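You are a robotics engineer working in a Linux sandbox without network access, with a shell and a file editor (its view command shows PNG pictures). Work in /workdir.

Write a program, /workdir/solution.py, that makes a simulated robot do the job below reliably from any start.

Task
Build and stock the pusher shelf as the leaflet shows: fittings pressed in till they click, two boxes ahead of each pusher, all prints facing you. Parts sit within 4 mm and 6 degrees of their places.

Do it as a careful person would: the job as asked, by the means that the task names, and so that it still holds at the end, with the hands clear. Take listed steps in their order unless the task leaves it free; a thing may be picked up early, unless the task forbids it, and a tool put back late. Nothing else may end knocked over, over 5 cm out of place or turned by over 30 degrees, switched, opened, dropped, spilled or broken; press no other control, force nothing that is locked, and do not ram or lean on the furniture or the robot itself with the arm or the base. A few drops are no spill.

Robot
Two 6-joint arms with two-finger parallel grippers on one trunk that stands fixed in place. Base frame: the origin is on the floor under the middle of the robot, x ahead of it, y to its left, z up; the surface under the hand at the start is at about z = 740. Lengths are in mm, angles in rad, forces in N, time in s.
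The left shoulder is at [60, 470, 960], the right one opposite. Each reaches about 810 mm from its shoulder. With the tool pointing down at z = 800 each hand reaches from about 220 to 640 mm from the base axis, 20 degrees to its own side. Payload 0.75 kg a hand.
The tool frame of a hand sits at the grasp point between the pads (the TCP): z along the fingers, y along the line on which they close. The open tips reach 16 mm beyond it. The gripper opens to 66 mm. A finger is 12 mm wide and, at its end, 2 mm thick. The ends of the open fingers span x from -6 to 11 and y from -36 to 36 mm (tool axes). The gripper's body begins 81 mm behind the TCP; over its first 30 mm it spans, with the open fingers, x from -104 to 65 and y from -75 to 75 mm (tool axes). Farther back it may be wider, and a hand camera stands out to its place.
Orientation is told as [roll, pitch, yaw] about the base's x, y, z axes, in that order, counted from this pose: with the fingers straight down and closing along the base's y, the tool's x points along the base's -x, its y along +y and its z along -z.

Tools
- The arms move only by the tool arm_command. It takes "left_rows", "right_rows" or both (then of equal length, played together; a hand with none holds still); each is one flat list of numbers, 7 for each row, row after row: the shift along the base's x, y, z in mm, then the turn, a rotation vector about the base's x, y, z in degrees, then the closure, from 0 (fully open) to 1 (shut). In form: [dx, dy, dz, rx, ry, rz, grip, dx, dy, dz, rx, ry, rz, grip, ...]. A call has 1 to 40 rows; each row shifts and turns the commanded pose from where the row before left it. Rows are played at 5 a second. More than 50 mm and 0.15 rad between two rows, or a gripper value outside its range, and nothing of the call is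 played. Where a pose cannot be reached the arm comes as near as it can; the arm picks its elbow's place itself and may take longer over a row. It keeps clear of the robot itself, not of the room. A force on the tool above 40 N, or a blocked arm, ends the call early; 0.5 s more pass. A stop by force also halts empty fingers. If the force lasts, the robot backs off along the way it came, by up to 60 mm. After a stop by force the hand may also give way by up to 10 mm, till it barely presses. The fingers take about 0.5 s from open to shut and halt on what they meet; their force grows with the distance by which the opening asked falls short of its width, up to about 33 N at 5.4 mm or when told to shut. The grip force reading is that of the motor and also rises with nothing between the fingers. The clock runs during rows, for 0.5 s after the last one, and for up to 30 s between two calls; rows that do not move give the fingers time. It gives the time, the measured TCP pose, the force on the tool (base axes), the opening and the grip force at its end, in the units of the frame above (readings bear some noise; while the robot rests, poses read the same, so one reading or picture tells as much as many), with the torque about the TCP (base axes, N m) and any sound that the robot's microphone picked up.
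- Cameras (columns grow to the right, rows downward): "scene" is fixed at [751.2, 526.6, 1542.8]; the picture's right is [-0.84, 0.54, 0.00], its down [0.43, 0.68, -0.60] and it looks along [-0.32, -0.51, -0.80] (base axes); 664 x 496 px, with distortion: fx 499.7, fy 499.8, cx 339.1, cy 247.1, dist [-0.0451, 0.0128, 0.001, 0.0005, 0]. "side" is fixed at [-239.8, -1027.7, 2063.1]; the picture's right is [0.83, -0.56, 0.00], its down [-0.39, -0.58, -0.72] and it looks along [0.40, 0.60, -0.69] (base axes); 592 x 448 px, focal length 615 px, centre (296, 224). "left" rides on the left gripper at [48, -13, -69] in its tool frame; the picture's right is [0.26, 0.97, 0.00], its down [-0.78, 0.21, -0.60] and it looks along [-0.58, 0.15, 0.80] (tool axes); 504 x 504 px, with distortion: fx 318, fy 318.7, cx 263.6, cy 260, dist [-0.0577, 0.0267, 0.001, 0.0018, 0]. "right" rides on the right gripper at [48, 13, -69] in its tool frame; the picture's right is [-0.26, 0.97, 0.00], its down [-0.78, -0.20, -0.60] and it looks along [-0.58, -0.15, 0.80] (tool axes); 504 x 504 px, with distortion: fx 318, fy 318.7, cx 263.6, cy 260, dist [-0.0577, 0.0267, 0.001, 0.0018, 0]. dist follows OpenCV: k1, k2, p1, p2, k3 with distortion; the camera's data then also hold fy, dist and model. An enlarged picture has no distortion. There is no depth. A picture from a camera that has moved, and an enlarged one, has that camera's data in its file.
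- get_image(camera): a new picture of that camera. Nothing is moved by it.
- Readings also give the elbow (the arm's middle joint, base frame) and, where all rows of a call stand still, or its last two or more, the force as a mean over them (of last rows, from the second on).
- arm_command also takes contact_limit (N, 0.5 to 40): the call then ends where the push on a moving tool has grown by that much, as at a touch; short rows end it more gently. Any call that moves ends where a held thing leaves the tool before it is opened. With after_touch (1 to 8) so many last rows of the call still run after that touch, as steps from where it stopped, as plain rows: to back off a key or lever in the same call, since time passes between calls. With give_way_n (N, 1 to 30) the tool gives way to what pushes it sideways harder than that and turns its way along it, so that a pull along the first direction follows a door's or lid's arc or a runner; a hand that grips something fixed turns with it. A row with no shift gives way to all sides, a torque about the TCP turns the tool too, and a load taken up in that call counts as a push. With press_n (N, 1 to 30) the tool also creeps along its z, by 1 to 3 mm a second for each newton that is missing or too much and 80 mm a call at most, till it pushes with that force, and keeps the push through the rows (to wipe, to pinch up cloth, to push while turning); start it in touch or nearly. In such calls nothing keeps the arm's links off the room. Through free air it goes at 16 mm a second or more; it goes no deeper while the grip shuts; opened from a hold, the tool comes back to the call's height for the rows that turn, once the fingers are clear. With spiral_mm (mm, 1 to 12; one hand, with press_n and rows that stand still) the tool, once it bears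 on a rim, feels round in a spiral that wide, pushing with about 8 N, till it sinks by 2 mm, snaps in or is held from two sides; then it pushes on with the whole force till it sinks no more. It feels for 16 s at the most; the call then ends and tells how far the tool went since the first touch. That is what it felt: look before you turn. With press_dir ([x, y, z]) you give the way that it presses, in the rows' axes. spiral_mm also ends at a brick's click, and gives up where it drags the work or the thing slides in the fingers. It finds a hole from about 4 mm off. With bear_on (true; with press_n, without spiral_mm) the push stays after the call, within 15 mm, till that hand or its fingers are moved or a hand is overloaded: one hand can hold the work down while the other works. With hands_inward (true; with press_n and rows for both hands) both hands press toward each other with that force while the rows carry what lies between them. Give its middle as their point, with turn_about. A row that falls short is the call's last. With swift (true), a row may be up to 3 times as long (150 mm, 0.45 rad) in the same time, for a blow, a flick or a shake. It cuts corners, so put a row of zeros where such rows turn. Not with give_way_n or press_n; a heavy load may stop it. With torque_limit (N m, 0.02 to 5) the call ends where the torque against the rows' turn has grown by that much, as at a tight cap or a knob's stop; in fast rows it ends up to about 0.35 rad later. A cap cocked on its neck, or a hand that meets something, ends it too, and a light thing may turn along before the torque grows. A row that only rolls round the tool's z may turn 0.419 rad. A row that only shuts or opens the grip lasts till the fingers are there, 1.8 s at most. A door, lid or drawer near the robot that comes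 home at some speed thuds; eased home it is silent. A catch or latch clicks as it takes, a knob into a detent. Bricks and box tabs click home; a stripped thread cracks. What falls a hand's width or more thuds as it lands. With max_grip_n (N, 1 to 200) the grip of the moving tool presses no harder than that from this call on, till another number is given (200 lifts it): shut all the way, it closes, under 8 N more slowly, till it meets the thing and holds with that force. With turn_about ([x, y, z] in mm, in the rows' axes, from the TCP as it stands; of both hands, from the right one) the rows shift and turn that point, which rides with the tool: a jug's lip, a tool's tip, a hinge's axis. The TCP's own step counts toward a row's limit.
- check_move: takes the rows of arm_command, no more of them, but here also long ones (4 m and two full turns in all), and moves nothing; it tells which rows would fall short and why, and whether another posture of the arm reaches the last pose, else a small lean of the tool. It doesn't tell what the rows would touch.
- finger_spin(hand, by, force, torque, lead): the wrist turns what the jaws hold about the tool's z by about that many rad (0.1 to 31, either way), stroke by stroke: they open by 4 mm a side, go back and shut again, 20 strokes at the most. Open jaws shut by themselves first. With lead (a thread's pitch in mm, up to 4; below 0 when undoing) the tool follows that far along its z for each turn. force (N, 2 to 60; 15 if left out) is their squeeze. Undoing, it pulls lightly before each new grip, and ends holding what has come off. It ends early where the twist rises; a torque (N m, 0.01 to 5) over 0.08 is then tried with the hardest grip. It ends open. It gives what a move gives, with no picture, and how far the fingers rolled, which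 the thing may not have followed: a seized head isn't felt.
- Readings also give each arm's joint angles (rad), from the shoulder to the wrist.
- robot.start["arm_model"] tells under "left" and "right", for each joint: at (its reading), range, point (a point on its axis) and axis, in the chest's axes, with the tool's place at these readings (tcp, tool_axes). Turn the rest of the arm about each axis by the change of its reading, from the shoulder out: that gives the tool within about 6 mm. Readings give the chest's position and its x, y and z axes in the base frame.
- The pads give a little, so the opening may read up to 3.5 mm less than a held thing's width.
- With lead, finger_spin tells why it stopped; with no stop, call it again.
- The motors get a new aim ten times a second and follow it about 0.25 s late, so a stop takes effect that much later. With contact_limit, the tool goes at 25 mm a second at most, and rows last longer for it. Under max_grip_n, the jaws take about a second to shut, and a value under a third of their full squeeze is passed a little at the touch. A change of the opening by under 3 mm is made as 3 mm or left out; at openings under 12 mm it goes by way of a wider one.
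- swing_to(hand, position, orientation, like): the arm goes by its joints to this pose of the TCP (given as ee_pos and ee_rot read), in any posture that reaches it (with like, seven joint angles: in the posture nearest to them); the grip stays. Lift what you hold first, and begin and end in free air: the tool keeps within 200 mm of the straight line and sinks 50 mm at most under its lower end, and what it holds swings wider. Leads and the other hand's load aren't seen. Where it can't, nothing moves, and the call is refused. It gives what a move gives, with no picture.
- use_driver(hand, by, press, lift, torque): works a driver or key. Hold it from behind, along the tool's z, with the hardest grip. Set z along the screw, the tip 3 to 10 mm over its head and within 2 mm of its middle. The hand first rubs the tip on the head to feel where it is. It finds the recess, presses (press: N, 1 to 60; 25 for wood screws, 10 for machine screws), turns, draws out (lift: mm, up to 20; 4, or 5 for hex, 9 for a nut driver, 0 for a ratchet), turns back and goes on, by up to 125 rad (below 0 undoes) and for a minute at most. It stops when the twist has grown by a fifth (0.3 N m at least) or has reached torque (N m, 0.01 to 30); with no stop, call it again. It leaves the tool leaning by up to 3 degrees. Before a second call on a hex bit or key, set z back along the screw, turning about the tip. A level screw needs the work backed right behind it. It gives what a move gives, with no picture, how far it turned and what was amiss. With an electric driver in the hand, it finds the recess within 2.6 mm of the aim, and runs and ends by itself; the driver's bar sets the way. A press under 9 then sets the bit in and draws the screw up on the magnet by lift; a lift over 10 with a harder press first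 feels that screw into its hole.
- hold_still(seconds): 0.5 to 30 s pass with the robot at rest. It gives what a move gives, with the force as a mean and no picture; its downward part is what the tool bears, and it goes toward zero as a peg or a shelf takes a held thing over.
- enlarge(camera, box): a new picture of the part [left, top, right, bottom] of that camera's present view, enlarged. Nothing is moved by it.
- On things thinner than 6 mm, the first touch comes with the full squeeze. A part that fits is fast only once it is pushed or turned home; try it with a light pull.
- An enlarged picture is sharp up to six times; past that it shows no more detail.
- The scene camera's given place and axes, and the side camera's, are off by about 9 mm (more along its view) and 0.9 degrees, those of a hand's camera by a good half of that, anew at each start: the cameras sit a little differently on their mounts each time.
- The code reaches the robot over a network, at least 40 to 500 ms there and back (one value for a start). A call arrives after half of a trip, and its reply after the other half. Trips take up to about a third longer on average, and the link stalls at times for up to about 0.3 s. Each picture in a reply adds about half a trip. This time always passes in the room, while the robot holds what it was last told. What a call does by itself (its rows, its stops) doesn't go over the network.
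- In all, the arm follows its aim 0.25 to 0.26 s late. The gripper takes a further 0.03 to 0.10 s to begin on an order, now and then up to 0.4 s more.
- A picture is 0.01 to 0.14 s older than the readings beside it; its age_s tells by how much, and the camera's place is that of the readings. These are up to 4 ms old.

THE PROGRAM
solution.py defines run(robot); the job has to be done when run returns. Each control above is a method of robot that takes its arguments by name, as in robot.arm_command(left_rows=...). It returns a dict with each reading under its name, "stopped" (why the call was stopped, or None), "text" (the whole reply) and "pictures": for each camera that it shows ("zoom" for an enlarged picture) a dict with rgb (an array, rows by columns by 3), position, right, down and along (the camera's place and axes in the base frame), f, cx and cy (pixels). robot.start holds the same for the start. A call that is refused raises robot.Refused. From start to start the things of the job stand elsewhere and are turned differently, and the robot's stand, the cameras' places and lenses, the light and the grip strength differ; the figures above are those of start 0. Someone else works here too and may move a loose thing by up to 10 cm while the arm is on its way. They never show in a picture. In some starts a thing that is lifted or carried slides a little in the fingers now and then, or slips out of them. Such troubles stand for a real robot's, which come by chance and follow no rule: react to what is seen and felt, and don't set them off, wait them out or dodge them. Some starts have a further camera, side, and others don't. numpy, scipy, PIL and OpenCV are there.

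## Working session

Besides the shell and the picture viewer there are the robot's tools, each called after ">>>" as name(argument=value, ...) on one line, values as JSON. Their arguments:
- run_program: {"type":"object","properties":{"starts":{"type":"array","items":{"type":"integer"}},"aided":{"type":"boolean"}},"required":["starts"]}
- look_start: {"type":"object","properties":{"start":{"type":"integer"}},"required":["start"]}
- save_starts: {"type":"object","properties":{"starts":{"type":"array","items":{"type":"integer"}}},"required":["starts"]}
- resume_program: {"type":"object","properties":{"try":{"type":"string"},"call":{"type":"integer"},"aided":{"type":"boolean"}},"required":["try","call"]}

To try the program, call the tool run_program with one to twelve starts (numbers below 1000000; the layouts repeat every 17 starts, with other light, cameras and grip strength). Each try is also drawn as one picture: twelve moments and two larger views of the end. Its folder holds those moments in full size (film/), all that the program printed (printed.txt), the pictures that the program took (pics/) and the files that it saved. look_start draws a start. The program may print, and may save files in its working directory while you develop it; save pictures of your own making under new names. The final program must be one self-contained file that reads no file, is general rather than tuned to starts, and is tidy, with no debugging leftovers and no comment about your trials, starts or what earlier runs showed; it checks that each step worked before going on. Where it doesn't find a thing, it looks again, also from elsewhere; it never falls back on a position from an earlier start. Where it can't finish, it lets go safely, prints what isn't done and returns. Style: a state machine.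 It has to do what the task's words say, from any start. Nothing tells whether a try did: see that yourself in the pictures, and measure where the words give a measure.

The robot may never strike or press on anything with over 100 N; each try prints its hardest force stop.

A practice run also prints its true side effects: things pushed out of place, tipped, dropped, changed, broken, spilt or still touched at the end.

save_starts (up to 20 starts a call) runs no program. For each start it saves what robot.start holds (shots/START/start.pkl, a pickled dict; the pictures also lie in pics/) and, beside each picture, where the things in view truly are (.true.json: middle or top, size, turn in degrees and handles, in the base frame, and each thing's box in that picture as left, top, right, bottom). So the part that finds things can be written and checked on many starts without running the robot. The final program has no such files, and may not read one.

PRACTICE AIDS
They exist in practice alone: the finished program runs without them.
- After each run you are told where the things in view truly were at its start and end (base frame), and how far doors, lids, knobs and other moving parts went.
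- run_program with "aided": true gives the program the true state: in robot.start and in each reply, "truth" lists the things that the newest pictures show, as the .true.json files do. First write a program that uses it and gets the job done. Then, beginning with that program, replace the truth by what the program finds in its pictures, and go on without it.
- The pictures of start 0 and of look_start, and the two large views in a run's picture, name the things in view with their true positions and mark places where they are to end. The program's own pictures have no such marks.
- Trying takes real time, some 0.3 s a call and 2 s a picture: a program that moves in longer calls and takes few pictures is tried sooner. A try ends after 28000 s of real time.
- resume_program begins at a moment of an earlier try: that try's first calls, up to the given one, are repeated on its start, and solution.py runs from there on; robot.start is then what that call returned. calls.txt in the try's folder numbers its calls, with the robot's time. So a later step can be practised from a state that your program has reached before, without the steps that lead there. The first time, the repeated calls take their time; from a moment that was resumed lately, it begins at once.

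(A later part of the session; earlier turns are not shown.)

>>> run_program(starts=[51,52,54,55,56,58,59,62,63,65])

```text
start 51: the program ran to its end; ended at 1913 s after 1146 calls; force stops 0; side effects: none; picture: runs/048_start51/film.png
truly, at the start (base frame, mm): pusher shelf deck middle [493.0, -25.0, 748.0], turned -90.0 degrees; eye cream box middle [364.0, 176.0, 781.0], turned -174.0 degrees; eye cream box middle [455.0, -206.0, 781.0], turned -36.0 degrees; neck cream box middle [609.0, 360.0, 781.0], turned 85.0 degrees; neck cream box middle [392.0, -316.0, 781.0], turned 159.0 degrees; hand cream box middle [335.0, 313.0, 781.0], turned 103.0 degrees; hand cream box middle [294.0, -343.0, 781.0], turned -167.0 degrees; price strip middle [288.0, -48.0, 764.0], turned -84.0 degrees; lane divider middle [557.0, 194.0, 745.0], turned 132.0 degrees; lane divider middle [629.0, 57.0, 745.0], turned -3.0 degrees; lane divider middle [411.0, 274.0, 745.0], turned 162.0 degrees; lane divider middle [533.0, 292.0, 762.0], turned -86.0 degrees; front fence middle [328.0, -44.0, 771.0], turned -84.0 degrees; pusher track middle [585.0, -178.0, 750.0], turned 97.0 degrees; pusher track middle [570.0, -254.0, 750.0], turned -96.0 degrees; pusher track middle [498.0, -364.0, 751.0], turned -155.0 degrees
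truly, at the end (base frame, mm): pusher shelf deck middle [462.0, -82.0, 748.0], turned -86.0 degrees; eye cream box middle [405.0, -17.0, 801.0], turned -86.0 degrees; eye cream box middle [433.0, -13.0, 801.0], turned -86.0 degrees; neck cream box middle [408.0, -71.0, 801.0], turned -86.0 degrees; neck cream box middle [436.0, -68.0, 801.0], turned -86.0 degrees; hand cream box middle [412.0, -126.0, 801.0], turned -86.0 degrees; hand cream box middle [440.0, -127.0, 801.0], turned -86.0 degrees; price strip middle [285.0, -49.0, 764.0], turned -84.0 degrees; lane divider middle [468.0, -40.0, 773.0], turned 94.0 degrees; lane divider middle [475.0, -152.0, 773.0], turned 94.0 degrees; lane divider middle [464.0, 16.0, 773.0], turned 94.0 degrees; lane divider middle [472.0, -96.0, 773.0], turned 94.0 degrees; front fence middle [392.0, -73.0, 773.0], turned -86.0 degrees; pusher track middle [470.0, -68.0, 762.0], turned -86.0 degrees; pusher track middle [466.0, -12.0, 762.0], turned -86.0 degrees; pusher track middle [473.0, -124.0, 762.0], turned -86.0 degrees
The right track is in.
The middle track is in.
The left track is in.
The divider 3 is in.
The divider 1 is in.
The divider 2 is in.
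Trouble: the left arm cannot reach that far
Trouble: the left arm cannot reach that far
The divider 4 is in.
Trouble: the fence does not go in
The fence is in.
Trouble: the first teal box does not go down
Trouble: the first teal box does not go down
Trouble: the first teal box does not go down
Trouble: the first teal box does not go down
Trouble: the first teal box does not go down
The first teal box is in.
The second teal box is in.
The first purple box is in.
The second purple box is in.
The first orange box is in.
Trouble: the left arm has no free way
Trouble: the left arm has no free way
Trouble: the left arm has no free way
The second orange box is not in its seat.
Not done: second orange box, price strip, flag

start 52: the program ran to its end; ended at 1811 s after 876 calls; force stops 0; side effects: none; picture: runs/048_start52/film.png
truly, at the start (base frame, mm): pusher shelf deck middle [503.0, 118.0, 748.0], turned -88.0 degrees; eye cream box middle [415.0, 391.0, 781.0], turned 82.0 degrees; eye cream box middle [410.0, -163.0, 781.0], turned 177.0 degrees; neck cream box middle [308.0, 331.0, 781.0], turned 152.0 degrees; neck cream box middle [291.0, -79.0, 781.0], turned -126.0 degrees; hand cream box middle [626.0, 361.0, 781.0], turned 167.0 degrees; hand cream box middle [398.0, -114.0, 781.0], turned 2.0 degrees; price strip middle [331.0, 148.0, 764.0], turned -92.0 degrees; lane divider middle [597.0, 297.0, 762.0], turned -91.0 degrees; lane divider middle [644.0, 133.0, 745.0], turned 4.0 degrees; lane divider middle [636.0, 480.0, 745.0], turned 80.0 degrees; lane divider middle [318.0, 461.0, 745.0], turned 54.0 degrees; front fence middle [371.0, 146.0, 771.0], turned -92.0 degrees; pusher track middle [534.0, -51.0, 750.0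], turned -98.0 degrees; pusher track middle [586.0, -121.0, 750.0], turned 84.0 degrees; pusher track middle [567.0, -235.0, 751.0], turned -126.0 degrees
truly, at the end (base frame, mm): pusher shelf deck middle [490.0, -108.0, 748.0], turned -90.0 degrees; eye cream box middle [421.0, 387.0, 781.0], turned 94.0 degrees; eye cream box middle [286.0, -255.0, 781.0], turned -90.0 degrees; neck cream box middle [308.0, 331.0, 781.0], turned 152.0 degrees; neck cream box middle [291.0, -79.0, 781.0], turned -126.0 degrees; hand cream box middle [626.0, 361.0, 781.0], turned 167.0 degrees; hand cream box middle [263.0, -171.0, 781.0], turned -90.0 degrees; price strip middle [331.0, 148.0, 764.0], turned -92.0 degrees; lane divider middle [498.0, -178.0, 773.0], turned 90.0 degrees; lane divider middle [499.0, -66.0, 773.0], turned 90.0 degrees; lane divider middle [499.0, -10.0, 773.0], turned 89.0 degrees; lane divider middle [399.0, 392.0, 809.0], turned 175.0 degrees; front fence middle [371.0, 146.0, 771.0], turned -92.0 degrees; pusher track middle [499.0, -38.0, 762.0], turned -90.0 degrees; pusher track middle [498.0, -150.0, 762.0], turned -91.0 degrees; pusher track middle [499.0, -94.0, 762.0], turned -90.0 degrees
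Trouble: the track is not where it was
The right track is in.
The middle track is in.
The left track is in.
Trouble: the divider has left the left hand
The divider 4 is in.
The divider 1 is in.
The divider 2 is in.
Trouble: no divider is known
Trouble: no divider is known
Trouble: no divider is known
Trouble: no divider is known
Trouble: no divider is known
Trouble: no divider is known
Trouble: no divider is known
Trouble: no divider is known
Trouble: no divider is known
Trouble: no divider is known
Not done: divider 3, fence, first teal box, second teal box, first purple box, second purple box, first orange box, second orange box, price strip, flag

start 54: the program ran to its end; ended at 2402 s after 1309 calls; force stops 0; side effects: none; picture: runs/048_start54/film.png
truly, at the start (base frame, mm): pusher shelf deck middle [551.0, 65.0, 748.0], turned -159.0 degrees; eye cream box middle [345.0, 322.0, 781.0], turned 14.0 degrees; eye cream box middle [269.0, -154.0, 781.0], turned 86.0 degrees; neck cream box middle [277.0, 317.0, 781.0], turned -56.0 degrees; neck cream box middle [318.0, -169.0, 781.0], turned 103.0 degrees; hand cream box middle [282.0, 235.0, 781.0], turned 168.0 degrees; hand cream box middle [270.0, -21.0, 781.0], turned -78.0 degrees; price strip middle [321.0, 55.0, 764.0], turned -90.0 degrees; lane divider middle [570.0, 233.0, 745.0], turned -87.0 degrees; lane divider middle [580.0, 380.0, 745.0], turned 103.0 degrees; lane divider middle [531.0, 287.0, 762.0], turned -90.0 degrees; lane divider middle [455.0, 318.0, 747.0], turned -96.0 degrees; front fence middle [361.0, 55.0, 771.0], turned -90.0 degrees; pusher track middle [497.0, -149.0, 750.0], turned 89.0 degrees; pusher track middle [593.0, -333.0, 751.0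], turned 177.0 degrees; pusher track middle [457.0, -327.0, 750.0], turned 97.0 degrees
truly, at the end (base frame, mm): pusher shelf deck middle [486.0, -95.0, 748.0], turned -89.0 degrees; eye cream box middle [460.0, -24.0, 801.0], turned -89.0 degrees; eye cream box middle [432.0, -27.0, 801.0], turned -89.0 degrees; neck cream box middle [433.0, -84.0, 801.0], turned -89.0 degrees; neck cream box middle [461.0, -83.0, 801.0], turned -89.0 degrees; hand cream box middle [435.0, -138.0, 801.0], turned -89.0 degrees; hand cream box middle [463.0, -139.0, 801.0], turned -89.0 degrees; price strip middle [405.0, -83.0, 764.0], turned -89.0 degrees; lane divider middle [493.0, 3.0, 773.0], turned -89.0 degrees; lane divider middle [495.0, -109.0, 773.0], turned 91.0 degrees; lane divider middle [496.0, -165.0, 773.0], turned -89.0 degrees; lane divider middle [494.0, -53.0, 773.0], turned 91.0 degrees; front fence middle [417.0, -83.0, 773.0], turned -89.0 degrees; pusher track middle [496.0, -137.0, 762.0], turned -89.0 degrees; pusher track middle [495.0, -81.0, 762.0], turned -89.0 degrees; pusher track middle [493.0, -25.0, 762.0], turned -89.0 degrees
Trouble: the deck does not come to its place
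Trouble: the track has left the right hand
The right track is in.
The middle track is in.
The left track is in.
The divider 4 is in.
The divider 1 is in.
The divider 2 is in.
The divider 3 is in.
Trouble: the fence does not go in
Trouble: the fence does not go in
The fence is in.
The first teal box is in.
The second teal box is in.
Trouble: the purple has left the right hand
The first purple box is in.
The second purple box is in.
The first orange box is in.
The second orange box is in.
The price strip is not in its seat.
Trouble: there is no way to go on with the price strip
Trouble: there is no way to go on with the price strip
Trouble: there is no way to go on with the price strip
Trouble: there is no way to go on with the price strip
Trouble: there is no way to go on with the price strip
Trouble: the right hand has missed the strip
Not done: price strip, flag

start 55: the program ran to its end; ended at 1722 s after 939 calls; force stops 0; side effects: none; picture: runs/048_start55/film.png
truly, at the start (base frame, mm): pusher shelf deck middle [564.0, -68.0, 748.0], turned -93.0 degrees; eye cream box middle [314.0, 235.0, 781.0], turned 94.0 degrees; eye cream box middle [295.0, -350.0, 781.0], turned 99.0 degrees; neck cream box middle [438.0, 301.0, 781.0], turned -83.0 degrees; neck cream box middle [367.0, -356.0, 781.0], turned 80.0 degrees; hand cream box middle [518.0, 308.0, 781.0], turned 13.0 degrees; hand cream box middle [329.0, -230.0, 781.0], turned 49.0 degrees; price strip middle [364.0, -16.0, 764.0], turned -83.0 degrees; lane divider middle [408.0, 187.0, 745.0], turned 7.0 degrees; lane divider middle [561.0, 118.0, 762.0], turned -77.0 degrees; lane divider middle [636.0, 254.0, 745.0], turned -2.0 degrees; lane divider middle [525.0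, 217.0, 762.0], turned -95.0 degrees; front fence middle [404.0, -11.0, 771.0], turned -83.0 degrees; pusher track middle [495.0, -227.0, 750.0], turned -91.0 degrees; pusher track middle [633.0, -321.0, 750.0], turned 135.0 degrees; pusher track middle [465.0, -427.0, 751.0], turned 160.0 degrees
truly, at the end (base frame, mm): pusher shelf deck middle [549.0, -167.0, 748.0], turned -89.0 degrees; eye cream box middle [495.0, -98.0, 801.0], turned -89.0 degrees; eye cream box middle [523.0, -95.0, 801.0], turned -89.0 degrees; neck cream box middle [496.0, -154.0, 801.0], turned -89.0 degrees; neck cream box middle [524.0, -151.0, 801.0], turned -89.0 degrees; hand cream box middle [497.0, -210.0, 801.0], turned -89.0 degrees; hand cream box middle [525.0, -210.0, 801.0], turned -89.0 degrees; price strip middle [467.0, -153.0, 764.0], turned -89.0 degrees; lane divider middle [556.0, -68.0, 773.0], turned 91.0 degrees; lane divider middle [558.0, -180.0, 773.0], turned 91.0 degrees; lane divider middle [557.0, -124.0, 773.0], turned 91.0 degrees; lane divider middle [559.0, -236.0, 773.0], turned 91.0 degrees; front fence middle [480.0, -154.0, 773.0], turned -89.0 degrees; pusher track middle [558.0, -208.0, 762.0], turned -89.0 degrees; pusher track middle [556.0, -96.0, 762.0], turned -89.0 degrees; pusher track middle [557.0, -152.0, 762.0], turned -89.0 degrees
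The right track is in.
The middle track is in.
The left track is in.
The divider 4 is in.
The divider 1 is in.
The divider 3 is in.
The divider 2 is in.
The fence is in.
The first teal box is in.
The second teal box is in.
The first purple box is in.
The second purple box is in.
The first orange box is in.
The second orange box is in.
Trouble: the price strip does not go in
The price strip is in.
The flag is in.
The shelf is built and stocked.

start 56: the program ran to its end; ended at 2190 s after 969 calls; force stops 0; side effects: push eye1 on the floor; picture: runs/048_start56/film.png
truly, at the start (base frame, mm): pusher shelf deck middle [584.0, 56.0, 748.0], turned -88.0 degrees; eye cream box middle [406.0, 319.0, 781.0], turned -19.0 degrees; eye cream box middle [438.0, -94.0, 781.0], turned -5.0 degrees; neck cream box middle [772.0, 390.0, 781.0], turned -71.0 degrees; neck cream box middle [414.0, -194.0, 781.0], turned 5.0 degrees; hand cream box middle [317.0, 232.0, 781.0], turned -101.0 degrees; hand cream box middle [401.0, -279.0, 781.0], turned -153.0 degrees; price strip middle [394.0, 131.0, 764.0], turned -96.0 degrees; lane divider middle [630.0, 243.0, 745.0], turned -99.0 degrees; lane divider middle [571.0, 367.0, 745.0], turned 18.0 degrees; lane divider middle [439.0, 440.0, 745.0], turned -68.0 degrees; lane divider middle [324.0, 392.0, 745.0], turned -175.0 degrees; front fence middle [434.0, 127.0, 771.0], turned -96.0 degrees; pusher track middle [598.0, -103.0, 750.0], turned -95.0 degrees; pusher track middle [552.0, -171.0, 750.0], turned -87.0 degrees; pusher track middle [571.0, -254.0, 750.0], turned 61.0 degrees
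truly, at the end (base frame, mm): pusher shelf deck middle [550.0, -168.0, 748.0], turned -89.0 degrees; eye cream box middle [496.0, -97.0, 801.0], turned -89.0 degrees; eye cream box middle [233.0, -267.0, 14.0], turned -120.0 degrees; neck cream box middle [772.0, 390.0, 781.0], turned -71.0 degrees; neck cream box middle [414.0, -194.0, 781.0], turned 5.0 degrees; hand cream box middle [317.0, 232.0, 781.0], turned -101.0 degrees; hand cream box middle [417.0, -118.0, 781.0], turned 89.0 degrees; price strip middle [392.0, 131.0, 764.0], turned -96.0 degrees; lane divider middle [560.0, -238.0, 773.0], turned -89.0 degrees; lane divider middle [558.0, -126.0, 773.0], turned 90.0 degrees; lane divider middle [557.0, -70.0, 773.0], turned 90.0 degrees; lane divider middle [559.0, -182.0, 773.0], turned -90.0 degrees; front fence middle [481.0, -155.0, 773.0], turned -89.0 degrees; pusher track middle [558.0, -98.0, 762.0], turned -89.0 degrees; pusher track middle [558.0, -154.0, 762.0], turned -89.0 degrees; pusher track middle [559.0, -210.0, 762.0], turned -89.0 degrees
Trouble: there is no way to go on with the left track
Trouble: there is no way to go on with the left track
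Trouble: there is no way to go on with the left track
Trouble: there is no way to go on with the left track
The right track is in.
The middle track is in.
The left track is in.
The divider 1 is in.
The divider 2 is in.
Trouble: the left hand has missed the divider
The divider 3 is in.
The divider 4 is in.
The fence is in.
The first teal box is in.
Trouble: no teal is known
Trouble: no teal is known
Trouble: no teal is known
Trouble: no teal is known
Trouble: no teal is known
Trouble: no teal is known
Trouble: no teal is known
Not done: second teal box, first purple box, second purple box, first orange box, second orange box, price strip, flag

start 58: the program ran to its end; ended at 1677 s after 916 calls; force stops 0; side effects: none; picture: runs/048_start58/film.png
truly, at the start (base frame, mm): pusher shelf deck middle [478.0, 79.0, 748.0], turned 4.0 degrees; eye cream box middle [410.0, 450.0, 781.0], turned -64.0 degrees; eye cream box middle [275.0, -151.0, 781.0], turned 98.0 degrees; neck cream box middle [281.0, 468.0, 781.0], turned 57.0 degrees; neck cream box middle [361.0, -172.0, 781.0], turned 148.0 degrees; hand cream box middle [314.0, 269.0, 781.0], turned -69.0 degrees; hand cream box middle [322.0, -290.0, 781.0], turned 179.0 degrees; price strip middle [268.0, 105.0, 764.0], turned -90.0 degrees; lane divider middle [599.0, 441.0, 745.0], turned 89.0 degrees; lane divider middle [418.0, 300.0, 745.0], turned -154.0 degrees; lane divider middle [274.0, 351.0, 745.0], turned -84.0 degrees; lane divider middle [565.0, 328.0, 745.0], turned -153.0 degrees; front fence middle [308.0, 105.0, 771.0], turned -90.0 degrees; pusher track middle [421.0, -85.0, 750.0], turned -70.0 degrees; pusher track middle [474.0, -162.0, 750.0], turned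 -90.0 degrees; pusher track middle [527.0, -215.0, 750.0], turned -88.0 degrees
truly, at the end (base frame, mm): pusher shelf deck middle [425.0, -53.0, 748.0], turned -89.0 degrees; eye cream box middle [371.0, 17.0, 801.0], turned -89.0 degrees; eye cream box middle [399.0, 19.0, 801.0], turned -89.0 degrees; neck cream box middle [371.0, -42.0, 801.0], turned -89.0 degrees; neck cream box middle [399.0, -40.0, 801.0], turned -89.0 degrees; hand cream box middle [372.0, -98.0, 801.0], turned -89.0 degrees; hand cream box middle [400.0, -96.0, 801.0], turned -89.0 degrees; price strip middle [343.0, -40.0, 764.0], turned -89.0 degrees; lane divider middle [433.0, -67.0, 773.0], turned 91.0 degrees; lane divider middle [432.0, 45.0, 773.0], turned 91.0 degrees; lane divider middle [434.0, -123.0, 773.0], turned 91.0 degrees; lane divider middle [433.0, -11.0, 773.0], turned -89.0 degrees; front fence middle [355.0, -40.0, 773.0], turned -89.0 degrees; pusher track middle [434.0, -95.0, 762.0], turned -89.0 degrees; pusher track middle [432.0, 17.0, 762.0], turned -89.0 degrees; pusher track middle [433.0, -39.0, 762.0], turned -89.0 degrees
The right track is in.
The middle track is in.
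The left track is in.
The divider 1 is in.
The divider 2 is in.
The divider 3 is in.
The divider 4 is in.
The fence is in.
The first teal box is in.
The second teal box is in.
The first purple box is in.
The second purple box is in.
The first orange box is in.
The second orange box is in.
The price strip is in.
The flag is in.
The shelf is built and stocked.

start 59: the program ran to its end; ended at 2530 s after 1391 calls; force stops 0; side effects: none; picture: runs/048_start59/film.png
truly, at the start (base frame, mm): pusher shelf deck middle [586.0, 67.0, 748.0], turned -3.0 degrees; eye cream box middle [377.0, 329.0, 781.0], turned 76.0 degrees; eye cream box middle [371.0, -177.0, 781.0], turned -115.0 degrees; neck cream box middle [319.0, 56.0, 781.0], turned -77.0 degrees; neck cream box middle [442.0, -197.0, 781.0], turned -106.0 degrees; hand cream box middle [376.0, 251.0, 781.0], turned -39.0 degrees; hand cream box middle [461.0, -287.0, 781.0], turned 60.0 degrees; price strip middle [370.0, 93.0, 764.0], turned -89.0 degrees; lane divider middle [513.0, 262.0, 745.0], turned 28.0 degrees; lane divider middle [684.0, 275.0, 745.0], turned 87.0 degrees; lane divider middle [495.0, 446.0, 745.0], turned -88.0 degrees; lane divider middle [670.0, 377.0, 762.0], turned -73.0 degrees; front fence middle [410.0, 94.0, 771.0], turned -89.0 degrees; pusher track middle [567.0, -102.0, 750.0], turned 86.0 degrees; pusher track middle [573.0, -166.0, 750.0], turned -84.0 degrees; pusher track middle [562.0, -281.0, 751.0], turned -25.0 degrees
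truly, at the end (base frame, mm): pusher shelf deck middle [533.0, -137.0, 748.0], turned -90.0 degrees; eye cream box middle [480.0, -68.0, 801.0], turned -90.0 degrees; eye cream box middle [508.0, -66.0, 801.0], turned -90.0 degrees; neck cream box middle [480.0, -124.0, 801.0], turned -90.0 degrees; neck cream box middle [508.0, -126.0, 801.0], turned -90.0 degrees; hand cream box middle [480.0, -181.0, 801.0], turned -90.0 degrees; hand cream box middle [508.0, -178.0, 801.0], turned -90.0 degrees; price strip middle [368.0, 92.0, 764.0], turned -89.0 degrees; lane divider middle [541.0, -95.0, 773.0], turned 90.0 degrees; lane divider middle [541.0, -151.0, 773.0], turned 90.0 degrees; lane divider middle [541.0, -39.0, 773.0], turned 90.0 degrees; lane divider middle [541.0, -207.0, 773.0], turned 90.0 degrees; front fence middle [464.0, -123.0, 773.0], turned -90.0 degrees; pusher track middle [541.0, -123.0, 762.0], turned -90.0 degrees; pusher track middle [541.0, -67.0, 762.0], turned -90.0 degrees; pusher track middle [541.0, -179.0, 762.0], turned -90.0 degrees
Trouble: the deck does not come to its place
Trouble: the deck has been moved
Trouble: the deck does not come to its place
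The right track is in.
The middle track is in.
The left track is in.
The divider 1 is in.
The divider 2 is in.
Trouble: the divider does not get down
Trouble: the divider does not get down
Trouble: the divider does not get down
Trouble: the divider does not get down
The divider 4 is in.
The divider 3 is in.
The fence is in.
Trouble: the first teal box does not go down
The first teal box is in.
The second teal box is in.
The first purple box is in.
The second purple box is in.
The first orange box is in.
The second orange box is not in its seat.
Trouble: there is no way to go on with the second orange box
Trouble: no orange is known
Trouble: no orange is known
Not done: second orange box, price strip, flag

start 62: the program ran to its end; ended at 2156 s after 1277 calls; force stops 0; side effects: none; picture: runs/048_start62/film.png
truly, at the start (base frame, mm): pusher shelf deck middle [546.0, 15.0, 748.0], turned -170.0 degrees; eye cream box middle [303.0, 223.0, 781.0], turned -13.0 degrees; eye cream box middle [322.0, -111.0, 781.0], turned 175.0 degrees; neck cream box middle [380.0, 233.0, 781.0], turned 38.0 degrees; neck cream box middle [274.0, 35.0, 781.0], turned -101.0 degrees; hand cream box middle [530.0, 288.0, 781.0], turned -17.0 degrees; hand cream box middle [329.0, -238.0, 781.0], turned -85.0 degrees; price strip middle [325.0, 82.0, 764.0], turned -91.0 degrees; lane divider middle [523.0, 186.0, 745.0], turned 89.0 degrees; lane divider middle [510.0, 234.0, 762.0], turned -91.0 degrees; lane divider middle [480.0, 391.0, 745.0], turned -79.0 degrees; lane divider middle [614.0, 361.0, 745.0], turned -9.0 degrees; front fence middle [365.0, 82.0, 771.0], turned -91.0 degrees; pusher track middle [466.0, -152.0, 750.0], turned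 -97.0 degrees; pusher track middle [547.0, -226.0, 750.0], turned -92.0 degrees; pusher track middle [471.0, -333.0, 751.0], turned -146.0 degrees
truly, at the end (base frame, mm): pusher shelf deck middle [526.0, -137.0, 748.0], turned -87.0 degrees; eye cream box middle [469.0, -68.0, 802.0], turned -87.0 degrees; eye cream box middle [497.0, -67.0, 801.0], turned -87.0 degrees; neck cream box middle [473.0, -127.0, 801.0], turned -87.0 degrees; neck cream box middle [501.0, -126.0, 801.0], turned -87.0 degrees; hand cream box middle [476.0, -181.0, 801.0], turned -87.0 degrees; hand cream box middle [504.0, -181.0, 801.0], turned -87.0 degrees; price strip middle [444.0, -127.0, 764.0], turned -87.0 degrees; lane divider middle [532.0, -94.0, 773.0], turned 93.0 degrees; lane divider middle [538.0, -206.0, 773.0], turned 93.0 degrees; lane divider middle [529.0, -38.0, 773.0], turned 93.0 degrees; lane divider middle [535.0, -150.0, 773.0], turned -87.0 degrees; front fence middle [457.0, -126.0, 773.0], turned -87.0 degrees; pusher track middle [534.0, -122.0, 762.0], turned -87.0 degrees; pusher track middle [537.0, -178.0, 762.0], turned -87.0 degrees; pusher track middle [531.0, -66.0, 762.0], turned -87.0 degrees
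Trouble: the deck does not come to its place
Trouble: the deck has been moved
The right track is not in its seat.
The right track is in.
The middle track is in.
The left track is in.
The divider 1 is in.
The divider 4 is in.
Trouble: the left hand has missed the divider
The divider 2 is in.
The divider 3 is in.
Trouble: the fence does not go in
The fence is in.
The first teal box is in.
The second teal box is in.
The first purple box is in.
The second purple box is in.
The first orange box is in.
The second orange box is in.
The price strip is in.
The flag is in.
The shelf is built and stocked.

start 63: the program ran to its end; ended at 2041 s after 1155 calls; force stops 0; side effects: none; picture: runs/048_start63/film.png
truly, at the start (base frame, mm): pusher shelf deck middle [529.0, -1.0, 748.0], turned -180.0 degrees; eye cream box middle [385.0, 262.0, 781.0], turned 113.0 degrees; eye cream box middle [359.0, -299.0, 781.0], turned 92.0 degrees; neck cream box middle [446.0, 219.0, 781.0], turned -63.0 degrees; neck cream box middle [377.0, -159.0, 781.0], turned 77.0 degrees; hand cream box middle [315.0, 301.0, 781.0], turned -172.0 degrees; hand cream box middle [306.0, -98.0, 781.0], turned 141.0 degrees; price strip middle [308.0, 113.0, 764.0], turned -84.0 degrees; lane divider middle [366.0, 381.0, 745.0], turned 102.0 degrees; lane divider middle [558.0, 247.0, 745.0], turned 70.0 degrees; lane divider middle [571.0, 145.0, 745.0], turned -88.0 degrees; lane divider middle [595.0, 352.0, 745.0], turned 86.0 degrees; front fence middle [347.0, 117.0, 771.0], turned -84.0 degrees; pusher track middle [529.0, -132.0, 750.0], turned -96.0 degrees; pusher track middle [497.0, -217.0, 750.0], turned -116.0 degrees; pusher track middle [471.0,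 -303.0, 750.0], turned -91.0 degrees
truly, at the end (base frame, mm): pusher shelf deck middle [504.0, -104.0, 748.0], turned -89.0 degrees; eye cream box middle [449.0, -34.0, 802.0], turned -89.0 degrees; eye cream box middle [477.0, -33.0, 801.0], turned -89.0 degrees; neck cream box middle [450.0, -93.0, 801.0], turned -89.0 degrees; neck cream box middle [478.0, -92.0, 801.0], turned -89.0 degrees; hand cream box middle [452.0, -149.0, 801.0], turned -89.0 degrees; hand cream box middle [480.0, -147.0, 801.0], turned -89.0 degrees; price strip middle [422.0, -92.0, 764.0], turned -89.0 degrees; lane divider middle [510.0, -6.0, 773.0], turned -89.0 degrees; lane divider middle [514.0, -174.0, 773.0], turned 91.0 degrees; lane divider middle [512.0, -118.0, 773.0], turned -89.0 degrees; lane divider middle [511.0, -62.0, 773.0], turned 91.0 degrees; front fence middle [434.0, -92.0, 773.0], turned -89.0 degrees; pusher track middle [513.0, -146.0, 762.0], turned -89.0 degrees; pusher track middle [511.0, -34.0, 762.0], turned -89.0 degrees; pusher track middle [512.0, -90.0, 762.0], turned -89.0 degrees
Trouble: the deck is not where it was
The right track is in.
Trouble: the track has left the right hand
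The middle track is not in its seat.
The middle track is in.
The left track is in.
The divider 1 is in.
The divider 2 is in.
The divider 3 is in.
Trouble: the divider has left the left hand
The divider 4 is in.
The fence is in.
The first teal box is in.
The second teal box is in.
The first purple box is in.
The second purple box is in.
The first orange box is in.
The second orange box is in.
The price strip is not in its seat.
Trouble: there is no way to go on with the price strip
The price strip is in.
The flag is in.
The shelf is built and stocked.

start 65: the program ran to its end; ended at 1896 s after 1097 calls; force stops 0; side effects: none; picture: runs/048_start65/film.png
truly, at the start (base frame, mm): pusher shelf deck middle [601.0, 80.0, 748.0], turned -146.0 degrees; eye cream box middle [477.0, 416.0, 781.0], turned -91.0 degrees; eye cream box middle [366.0, -208.0, 781.0], turned -149.0 degrees; neck cream box middle [391.0, 411.0, 781.0], turned 127.0 degrees; neck cream box middle [351.0, -67.0, 781.0], turned 157.0 degrees; hand cream box middle [396.0, 293.0, 781.0], turned -96.0 degrees; hand cream box middle [416.0, -153.0, 781.0], turned -1.0 degrees; price strip middle [341.0, 151.0, 764.0], turned -88.0 degrees; lane divider middle [581.0, 245.0, 762.0], turned -90.0 degrees; lane divider middle [669.0, 300.0, 745.0], turned 104.0 degrees; lane divider middle [501.0, 304.0, 745.0], turned -82.0 degrees; lane divider middle [607.0, 413.0, 745.0], turned 75.0 degrees; front fence middle [381.0, 152.0, 771.0], turned -88.0 degrees; pusher track middle [607.0, -123.0, 750.0], turned -85.0 degrees; pusher track middle [609.0, -182.0, 750.0], turned 92.0 degrees; pusher track middle [611.0, -289.0, 751.0], turned -55.0 degrees
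truly, at the end (base frame, mm): pusher shelf deck middle [511.0, -120.0, 748.0], turned -87.0 degrees; eye cream box middle [455.0, -52.0, 801.0], turned -87.0 degrees; eye cream box middle [482.0, -50.0, 801.0], turned -87.0 degrees; neck cream box middle [458.0, -107.0, 802.0], turned -87.0 degrees; neck cream box middle [486.0, -106.0, 801.0], turned -87.0 degrees; hand cream box middle [461.0, -163.0, 801.0], turned -87.0 degrees; hand cream box middle [489.0, -162.0, 801.0], turned -87.0 degrees; price strip middle [430.0, -110.0, 764.0], turned -87.0 degrees; lane divider middle [521.0, -133.0, 773.0], turned 93.0 degrees; lane divider middle [524.0, -189.0, 773.0], turned 93.0 degrees; lane divider middle [515.0, -22.0, 773.0], turned -87.0 degrees; lane divider middle [518.0, -78.0, 773.0], turned 93.0 degrees; front fence middle [442.0, -110.0, 773.0], turned -87.0 degrees; pusher track middle [522.0, -161.0, 762.0], turned -87.0 degrees; pusher track middle [519.0, -105.0, 762.0], turned -87.0 degrees; pusher track middle [516.0, -50.0, 762.0], turned -87.0 degrees
The right track is in.
The middle track is in.
The left track is in.
The divider 3 is in.
The divider 1 is in.
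The divider 2 is in.
The divider 4 is in.
The fence is in.
The first teal box is in.
The second teal box is in.
The first purple box is in.
The second purple box is in.
The first orange box is in.
The second orange box is in.
Trouble: the price strip does not go in
The price strip is in.
The flag is in.
The shelf is built and stocked.
```

```bash
cd /workdir; cp -r src tmp/src_048
tail -qn1 runs/048_*/log.txt; python3 dev/brief.py 048_start51 | tail -120
```

```text
END 1146 1913.0 cpu 264 MB 435
END 876 1811.4 cpu 350 MB 525
END 1309 2401.7 cpu 287 MB 630
END 939 1722.1 cpu 201 MB 473
END 969 2190.0 cpu 326 MB 473
END 916 1676.6 cpu 192 MB 777
END 1391 2529.7 cpu 270 MB 603
END 1277 2156.3 cpu 246 MB 664
END 1155 2040.6 cpu 233 MB 712
END 1097 1896.1 cpu 209 MB 667
 0:calibrate 14:survey
[64 t=111] reach track None score 28 [(right, 30, 8)] 74:pick 76:set_down
[83 t=174] reach teal None score 35 [(right, 28, 0)] 94:pick 96:set_down
[104 t=206] reach deck None score 16 [(right, 41, 0)] 114:slide_deck
[129 t=234] reach track right track score 33 [(right, 30, 0)] 135:pick 137:insert 141:fit_in 154:press_home SNAP
[163 t=287] reach track middle track score 29 [(right, 30, 0)] 171:pick 173:insert 178:fit_in 194:press_home SNAP
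[204 t=354] reach track left track score 19 [(right, 30, 15)] 213:pick 215:insert 220:fit_in 235:press_home SNAP
[244 t=434] reach divider None score 17 [(left, 2.4, 0)] 252:pick 254:set_down
[262 t=466] reach divider divider 3 score 28 [(right, 2.4, 8)] 274:pick 276:insert 282:fit_in SNAP
[303 t=534] reach divider divider 1 score 15 [(left, 44, 90), (right, 2.4, 23)] 311:pick 313:hand_over 327:insert 334:fit_in SNAP
[356 t=635] reach divider divider 2 score 16 [(left, 44, 90), (right, 2.4, 23)] 366:pick 368:hand_over 381:insert 388:fit_in SNAP
[402 t=733] reach divider None score 15 [(left, 0, 130)] 413:drag !!drag the left arm cannot reach that far 414:recover !!recover the left arm cannot reach that far 415:recover 418:search
[426 t=776] reach divider None score 16 [(left, 0, 112)] 434:drag 438:search
[446 t=821] reach divider divider 4 score 20 [(left, 44, 90), (right, 2.4, 0)] 455:pick 457:hand_over 470:insert 475:fit_in SNAP
[493 t=899] reach fence fence score 35 [(right, 4, 0)] 504:pick 506:insert 510:fit_in !!fit_in the fence does not go in 569:recover 570:insert 574:fit_in SNAP
[595 t=1044] reach teal first teal box score 32 [(right, 28, 8)] 605:pick 607:insert 612:stock !!stock the first teal box does not go down 637:recover 638:insert 642:stock !!stock the first teal box does not go down 677:recover 678:review 690:stock !!stock the first teal box does not go down 718:recover 719:insert 723:stock !!stock the first teal box does not go down 751:recover 752:set_down
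[760 t=1302] reach teal first teal box score 32 [(right, 28, 8)] 768:pick 770:insert 775:stock !!stock the first teal box does not go down 837:recover 838:insert 842:stock 872:check
[875 t=1456] reach teal None score 23 [(left, 28, 0)] 885:pick 887:set_down
[894 t=1486] reach teal second teal box score 27 [(right, 28, 15)] 905:pick 907:insert 912:stock 931:press_home 940:check
[943 t=1563] reach purple first purple box score 35 [(right, 28, 0)] 952:pick 954:insert 958:stock 974:check
[977 t=1621] reach purple None score 24 [(left, 28, 0)] 984:pick 986:set_down
[994 t=1654] reach purple second purple box score 28 [(right, 28, 15)] 1005:pick 1007:insert 1012:stock 1033:press_home 1042:check
[1045 t=1726] reach orange first orange box score 35 [(right, 28, 0)] 1054:pick 1056:insert 1060:stock 1073:check
[1076 t=1777] reach orange None score 24 [(left, 28, 0)] 1084:pick 1086:set_down
[1093 t=1804] reach orange second orange box score 28 [(right, 28, 15)] 1104:pick 1106:insert !!insert the left arm has no free way 1108:recover 1108:insert !!insert the left arm has no free way 1109:recover 1109:review !!insert the left arm has no free way 1118:recover 1118:insert 1122:stock 1134:press_home 1141:check 1144:park 1146:report
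END 1146 1913.0 cpu 264 MB 435
```

View /workdir/runs/048_start58/film.png

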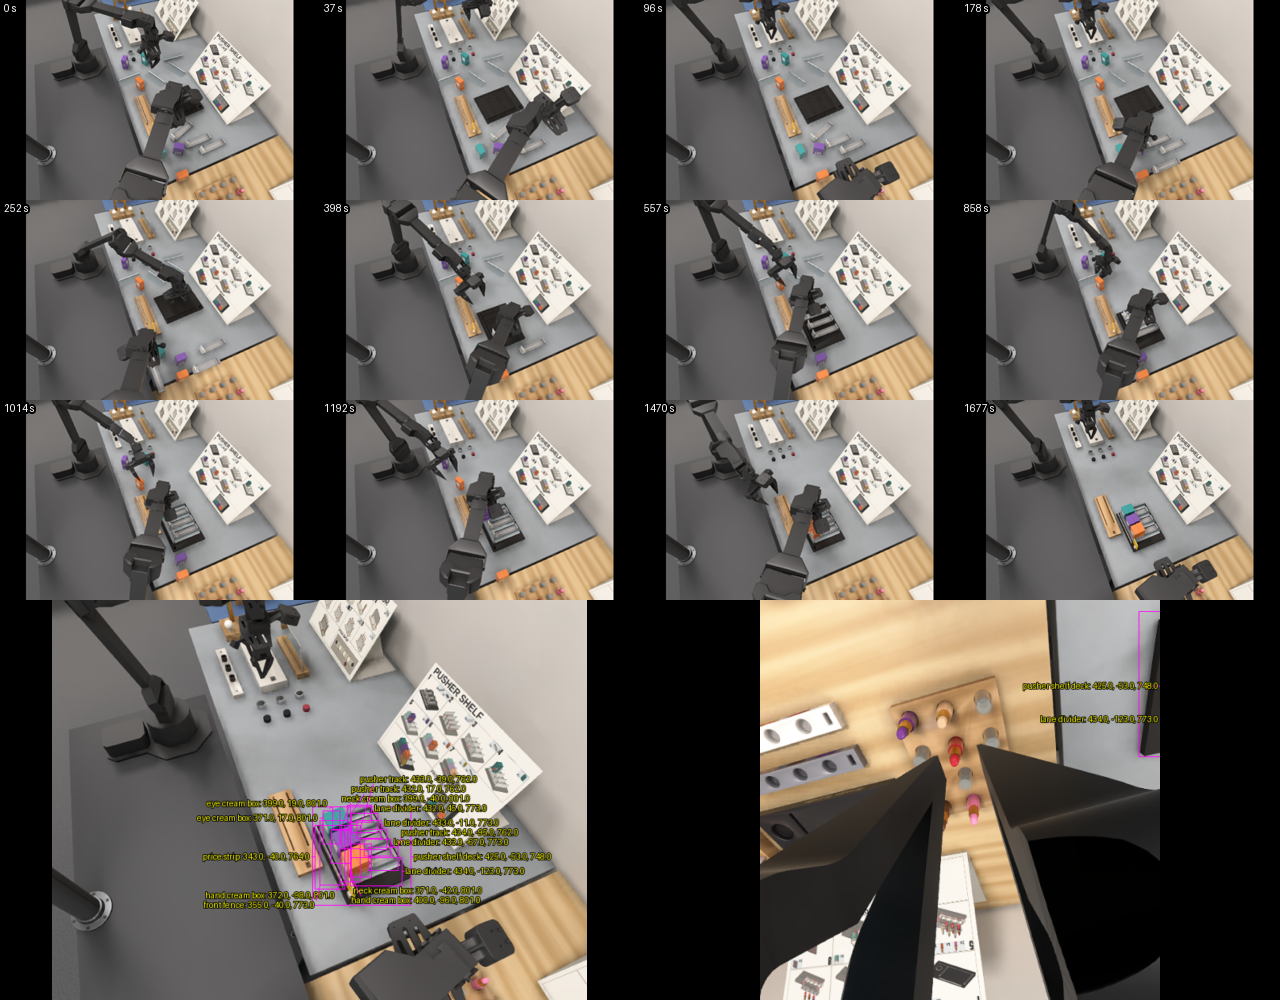

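```bash
cd /workdir; cat dev/brief.py dev/raw.py; python3 dev/brief.py 048_start51 607 700 1 | cut -c1-1500
```

```text
import sys,re
# brief.py RUN [from call] [to call] [level]
import glob
d=sorted(glob.glob(f'/workdir/runs/*{sys.argv[1]}'))[-1];a=int(sys.argv[2]) if len(sys.argv)>2 else 0;b=int(sys.argv[3]) if len(sys.argv)>3 else 1e9;lv=int(sys.argv[4]) if len(sys.argv)>4 else 0
n=0;out=''
sq=lambda s:re.sub(r'\[ ','[',re.sub(r' +',' ',s.strip())).replace('-0. ','0 ').replace('. ',' ').replace('.]',']').replace(' ]',']')
for l in open(d+'/log.txt'):
    m=re.match(r'\[(\d+) t=|.*? (\d+) (measure|home_in|push|ease|take)',l)
    if m: n=int(m.group(1) or m.group(2))
    if not a<=n<=b: continue
    if l[0]=='[':
        w=l.split()
        if w[2] in('choose','step_done'): continue
        out+=('\n'+sq(re.sub(r'at \[.*?\] legs ','',l)).replace("'",'') if w[2]=='reach' else '\n'*(lv>0)+' %s:%s'%(w[0][1:],w[2]))
    elif 'TROUBLE in sight' in l: pass
    elif 'TROUBLE' in l: out+=' !!'+sq(l)[11:70]
    elif 'heard' in l: out+=' '+l.split()[-1].upper()
    elif l.startswith(('END','Trace','  File')) or 'Error' in l: out+='\n'+l.strip()
    elif lv>=1:
        if 'sight' in l: out+=' S'+sq(l)[6:]
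        elif ' home_in' in l: out+=' h'+l.split()[2]+(sq(l[l.index('['):]) if lv>1 else '')
        elif ' push' in l: out+=' P%.0f@%.1f'%(float(l.split(']')[0].split()[-1]),float(l.replace(']','').split()[-1])-740)
        elif ' take' in l: out+=' '+sq(l)
        elif lv>=2 and 'measure' in l: out+='\n   '+sq(l)[:200]
print(out)
exec(open('/workdir/dev/lib.py').read())
C=calls(sys.argv[1]);n0=C[0][1].get('n',0);np.set_printoptions(precision=1)
for i in range(int(sys.argv[2]),min(int(sys.argv[3])+1,n0+len(C))):
    n,kw,r=C[i-n0]
    if n!='arm_command': print(i,n,kw.get('camera'));continue
    s='left' if 'left_rows' in kw else 'right';rows=np.array(kw[s+'_rows']).reshape(-1,7)
    print(i,s[0],len(rows),rows[:,:6].sum(0),'g%.2f'%rows[-1,6],'pos',np.array(r[s+'_ee_pos']),'F',np.array(r[s+'_contact_force']),'w',r[s+'_width'],(r['stopped'] or '')[:70],r.get('heard') or '',{k:v for k,v in kw.items() if 'rows' not in k} or '')

 607:insert
 612:stock h0 S[-0.9 -30.6 45.4 -0.5 -0.1 -0.2] h4 S[3 6.4 44.5 0.8 -0.7 0.4] h1 S[0 5.1 47.8 -0.1 0.1 -0.2] h0 S[0.9 4.4 44.9 -0.2 -0.3 -0.2] h2 S[-0.8 6.3 46.8 0.3 0.4 0.1] !!stock the first teal box does not go down
 637:recover
 638:insert
 642:stock h2 S[0.6 -33.8 47.9 -1.1 0.2 0] h1 h3 S[2.2 7 44.7 1.2 -2.9 0] h0 S[-0.7 5 45.1 0.1 2.5 0] h0 S[-0.5 4.3 47.9 -0.2 0.5 -0.1] h1 S[-1.5 5.3 45.8 0 1 -0.2] h1 S[2.6 6.1 44.4 -0.1 -1.3 0.1] h1 S[-1.8 4.9 48.4 0.1 0 0.3] h1 !!stock the first teal box does not go down
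 677:recover
 678:review
 690:stock h0 S[2.8 -29.4 48 0.1 -1 -0.4] h1 S[-0.2 -29.8 45.6 0.4 -0.6 0.1]
```

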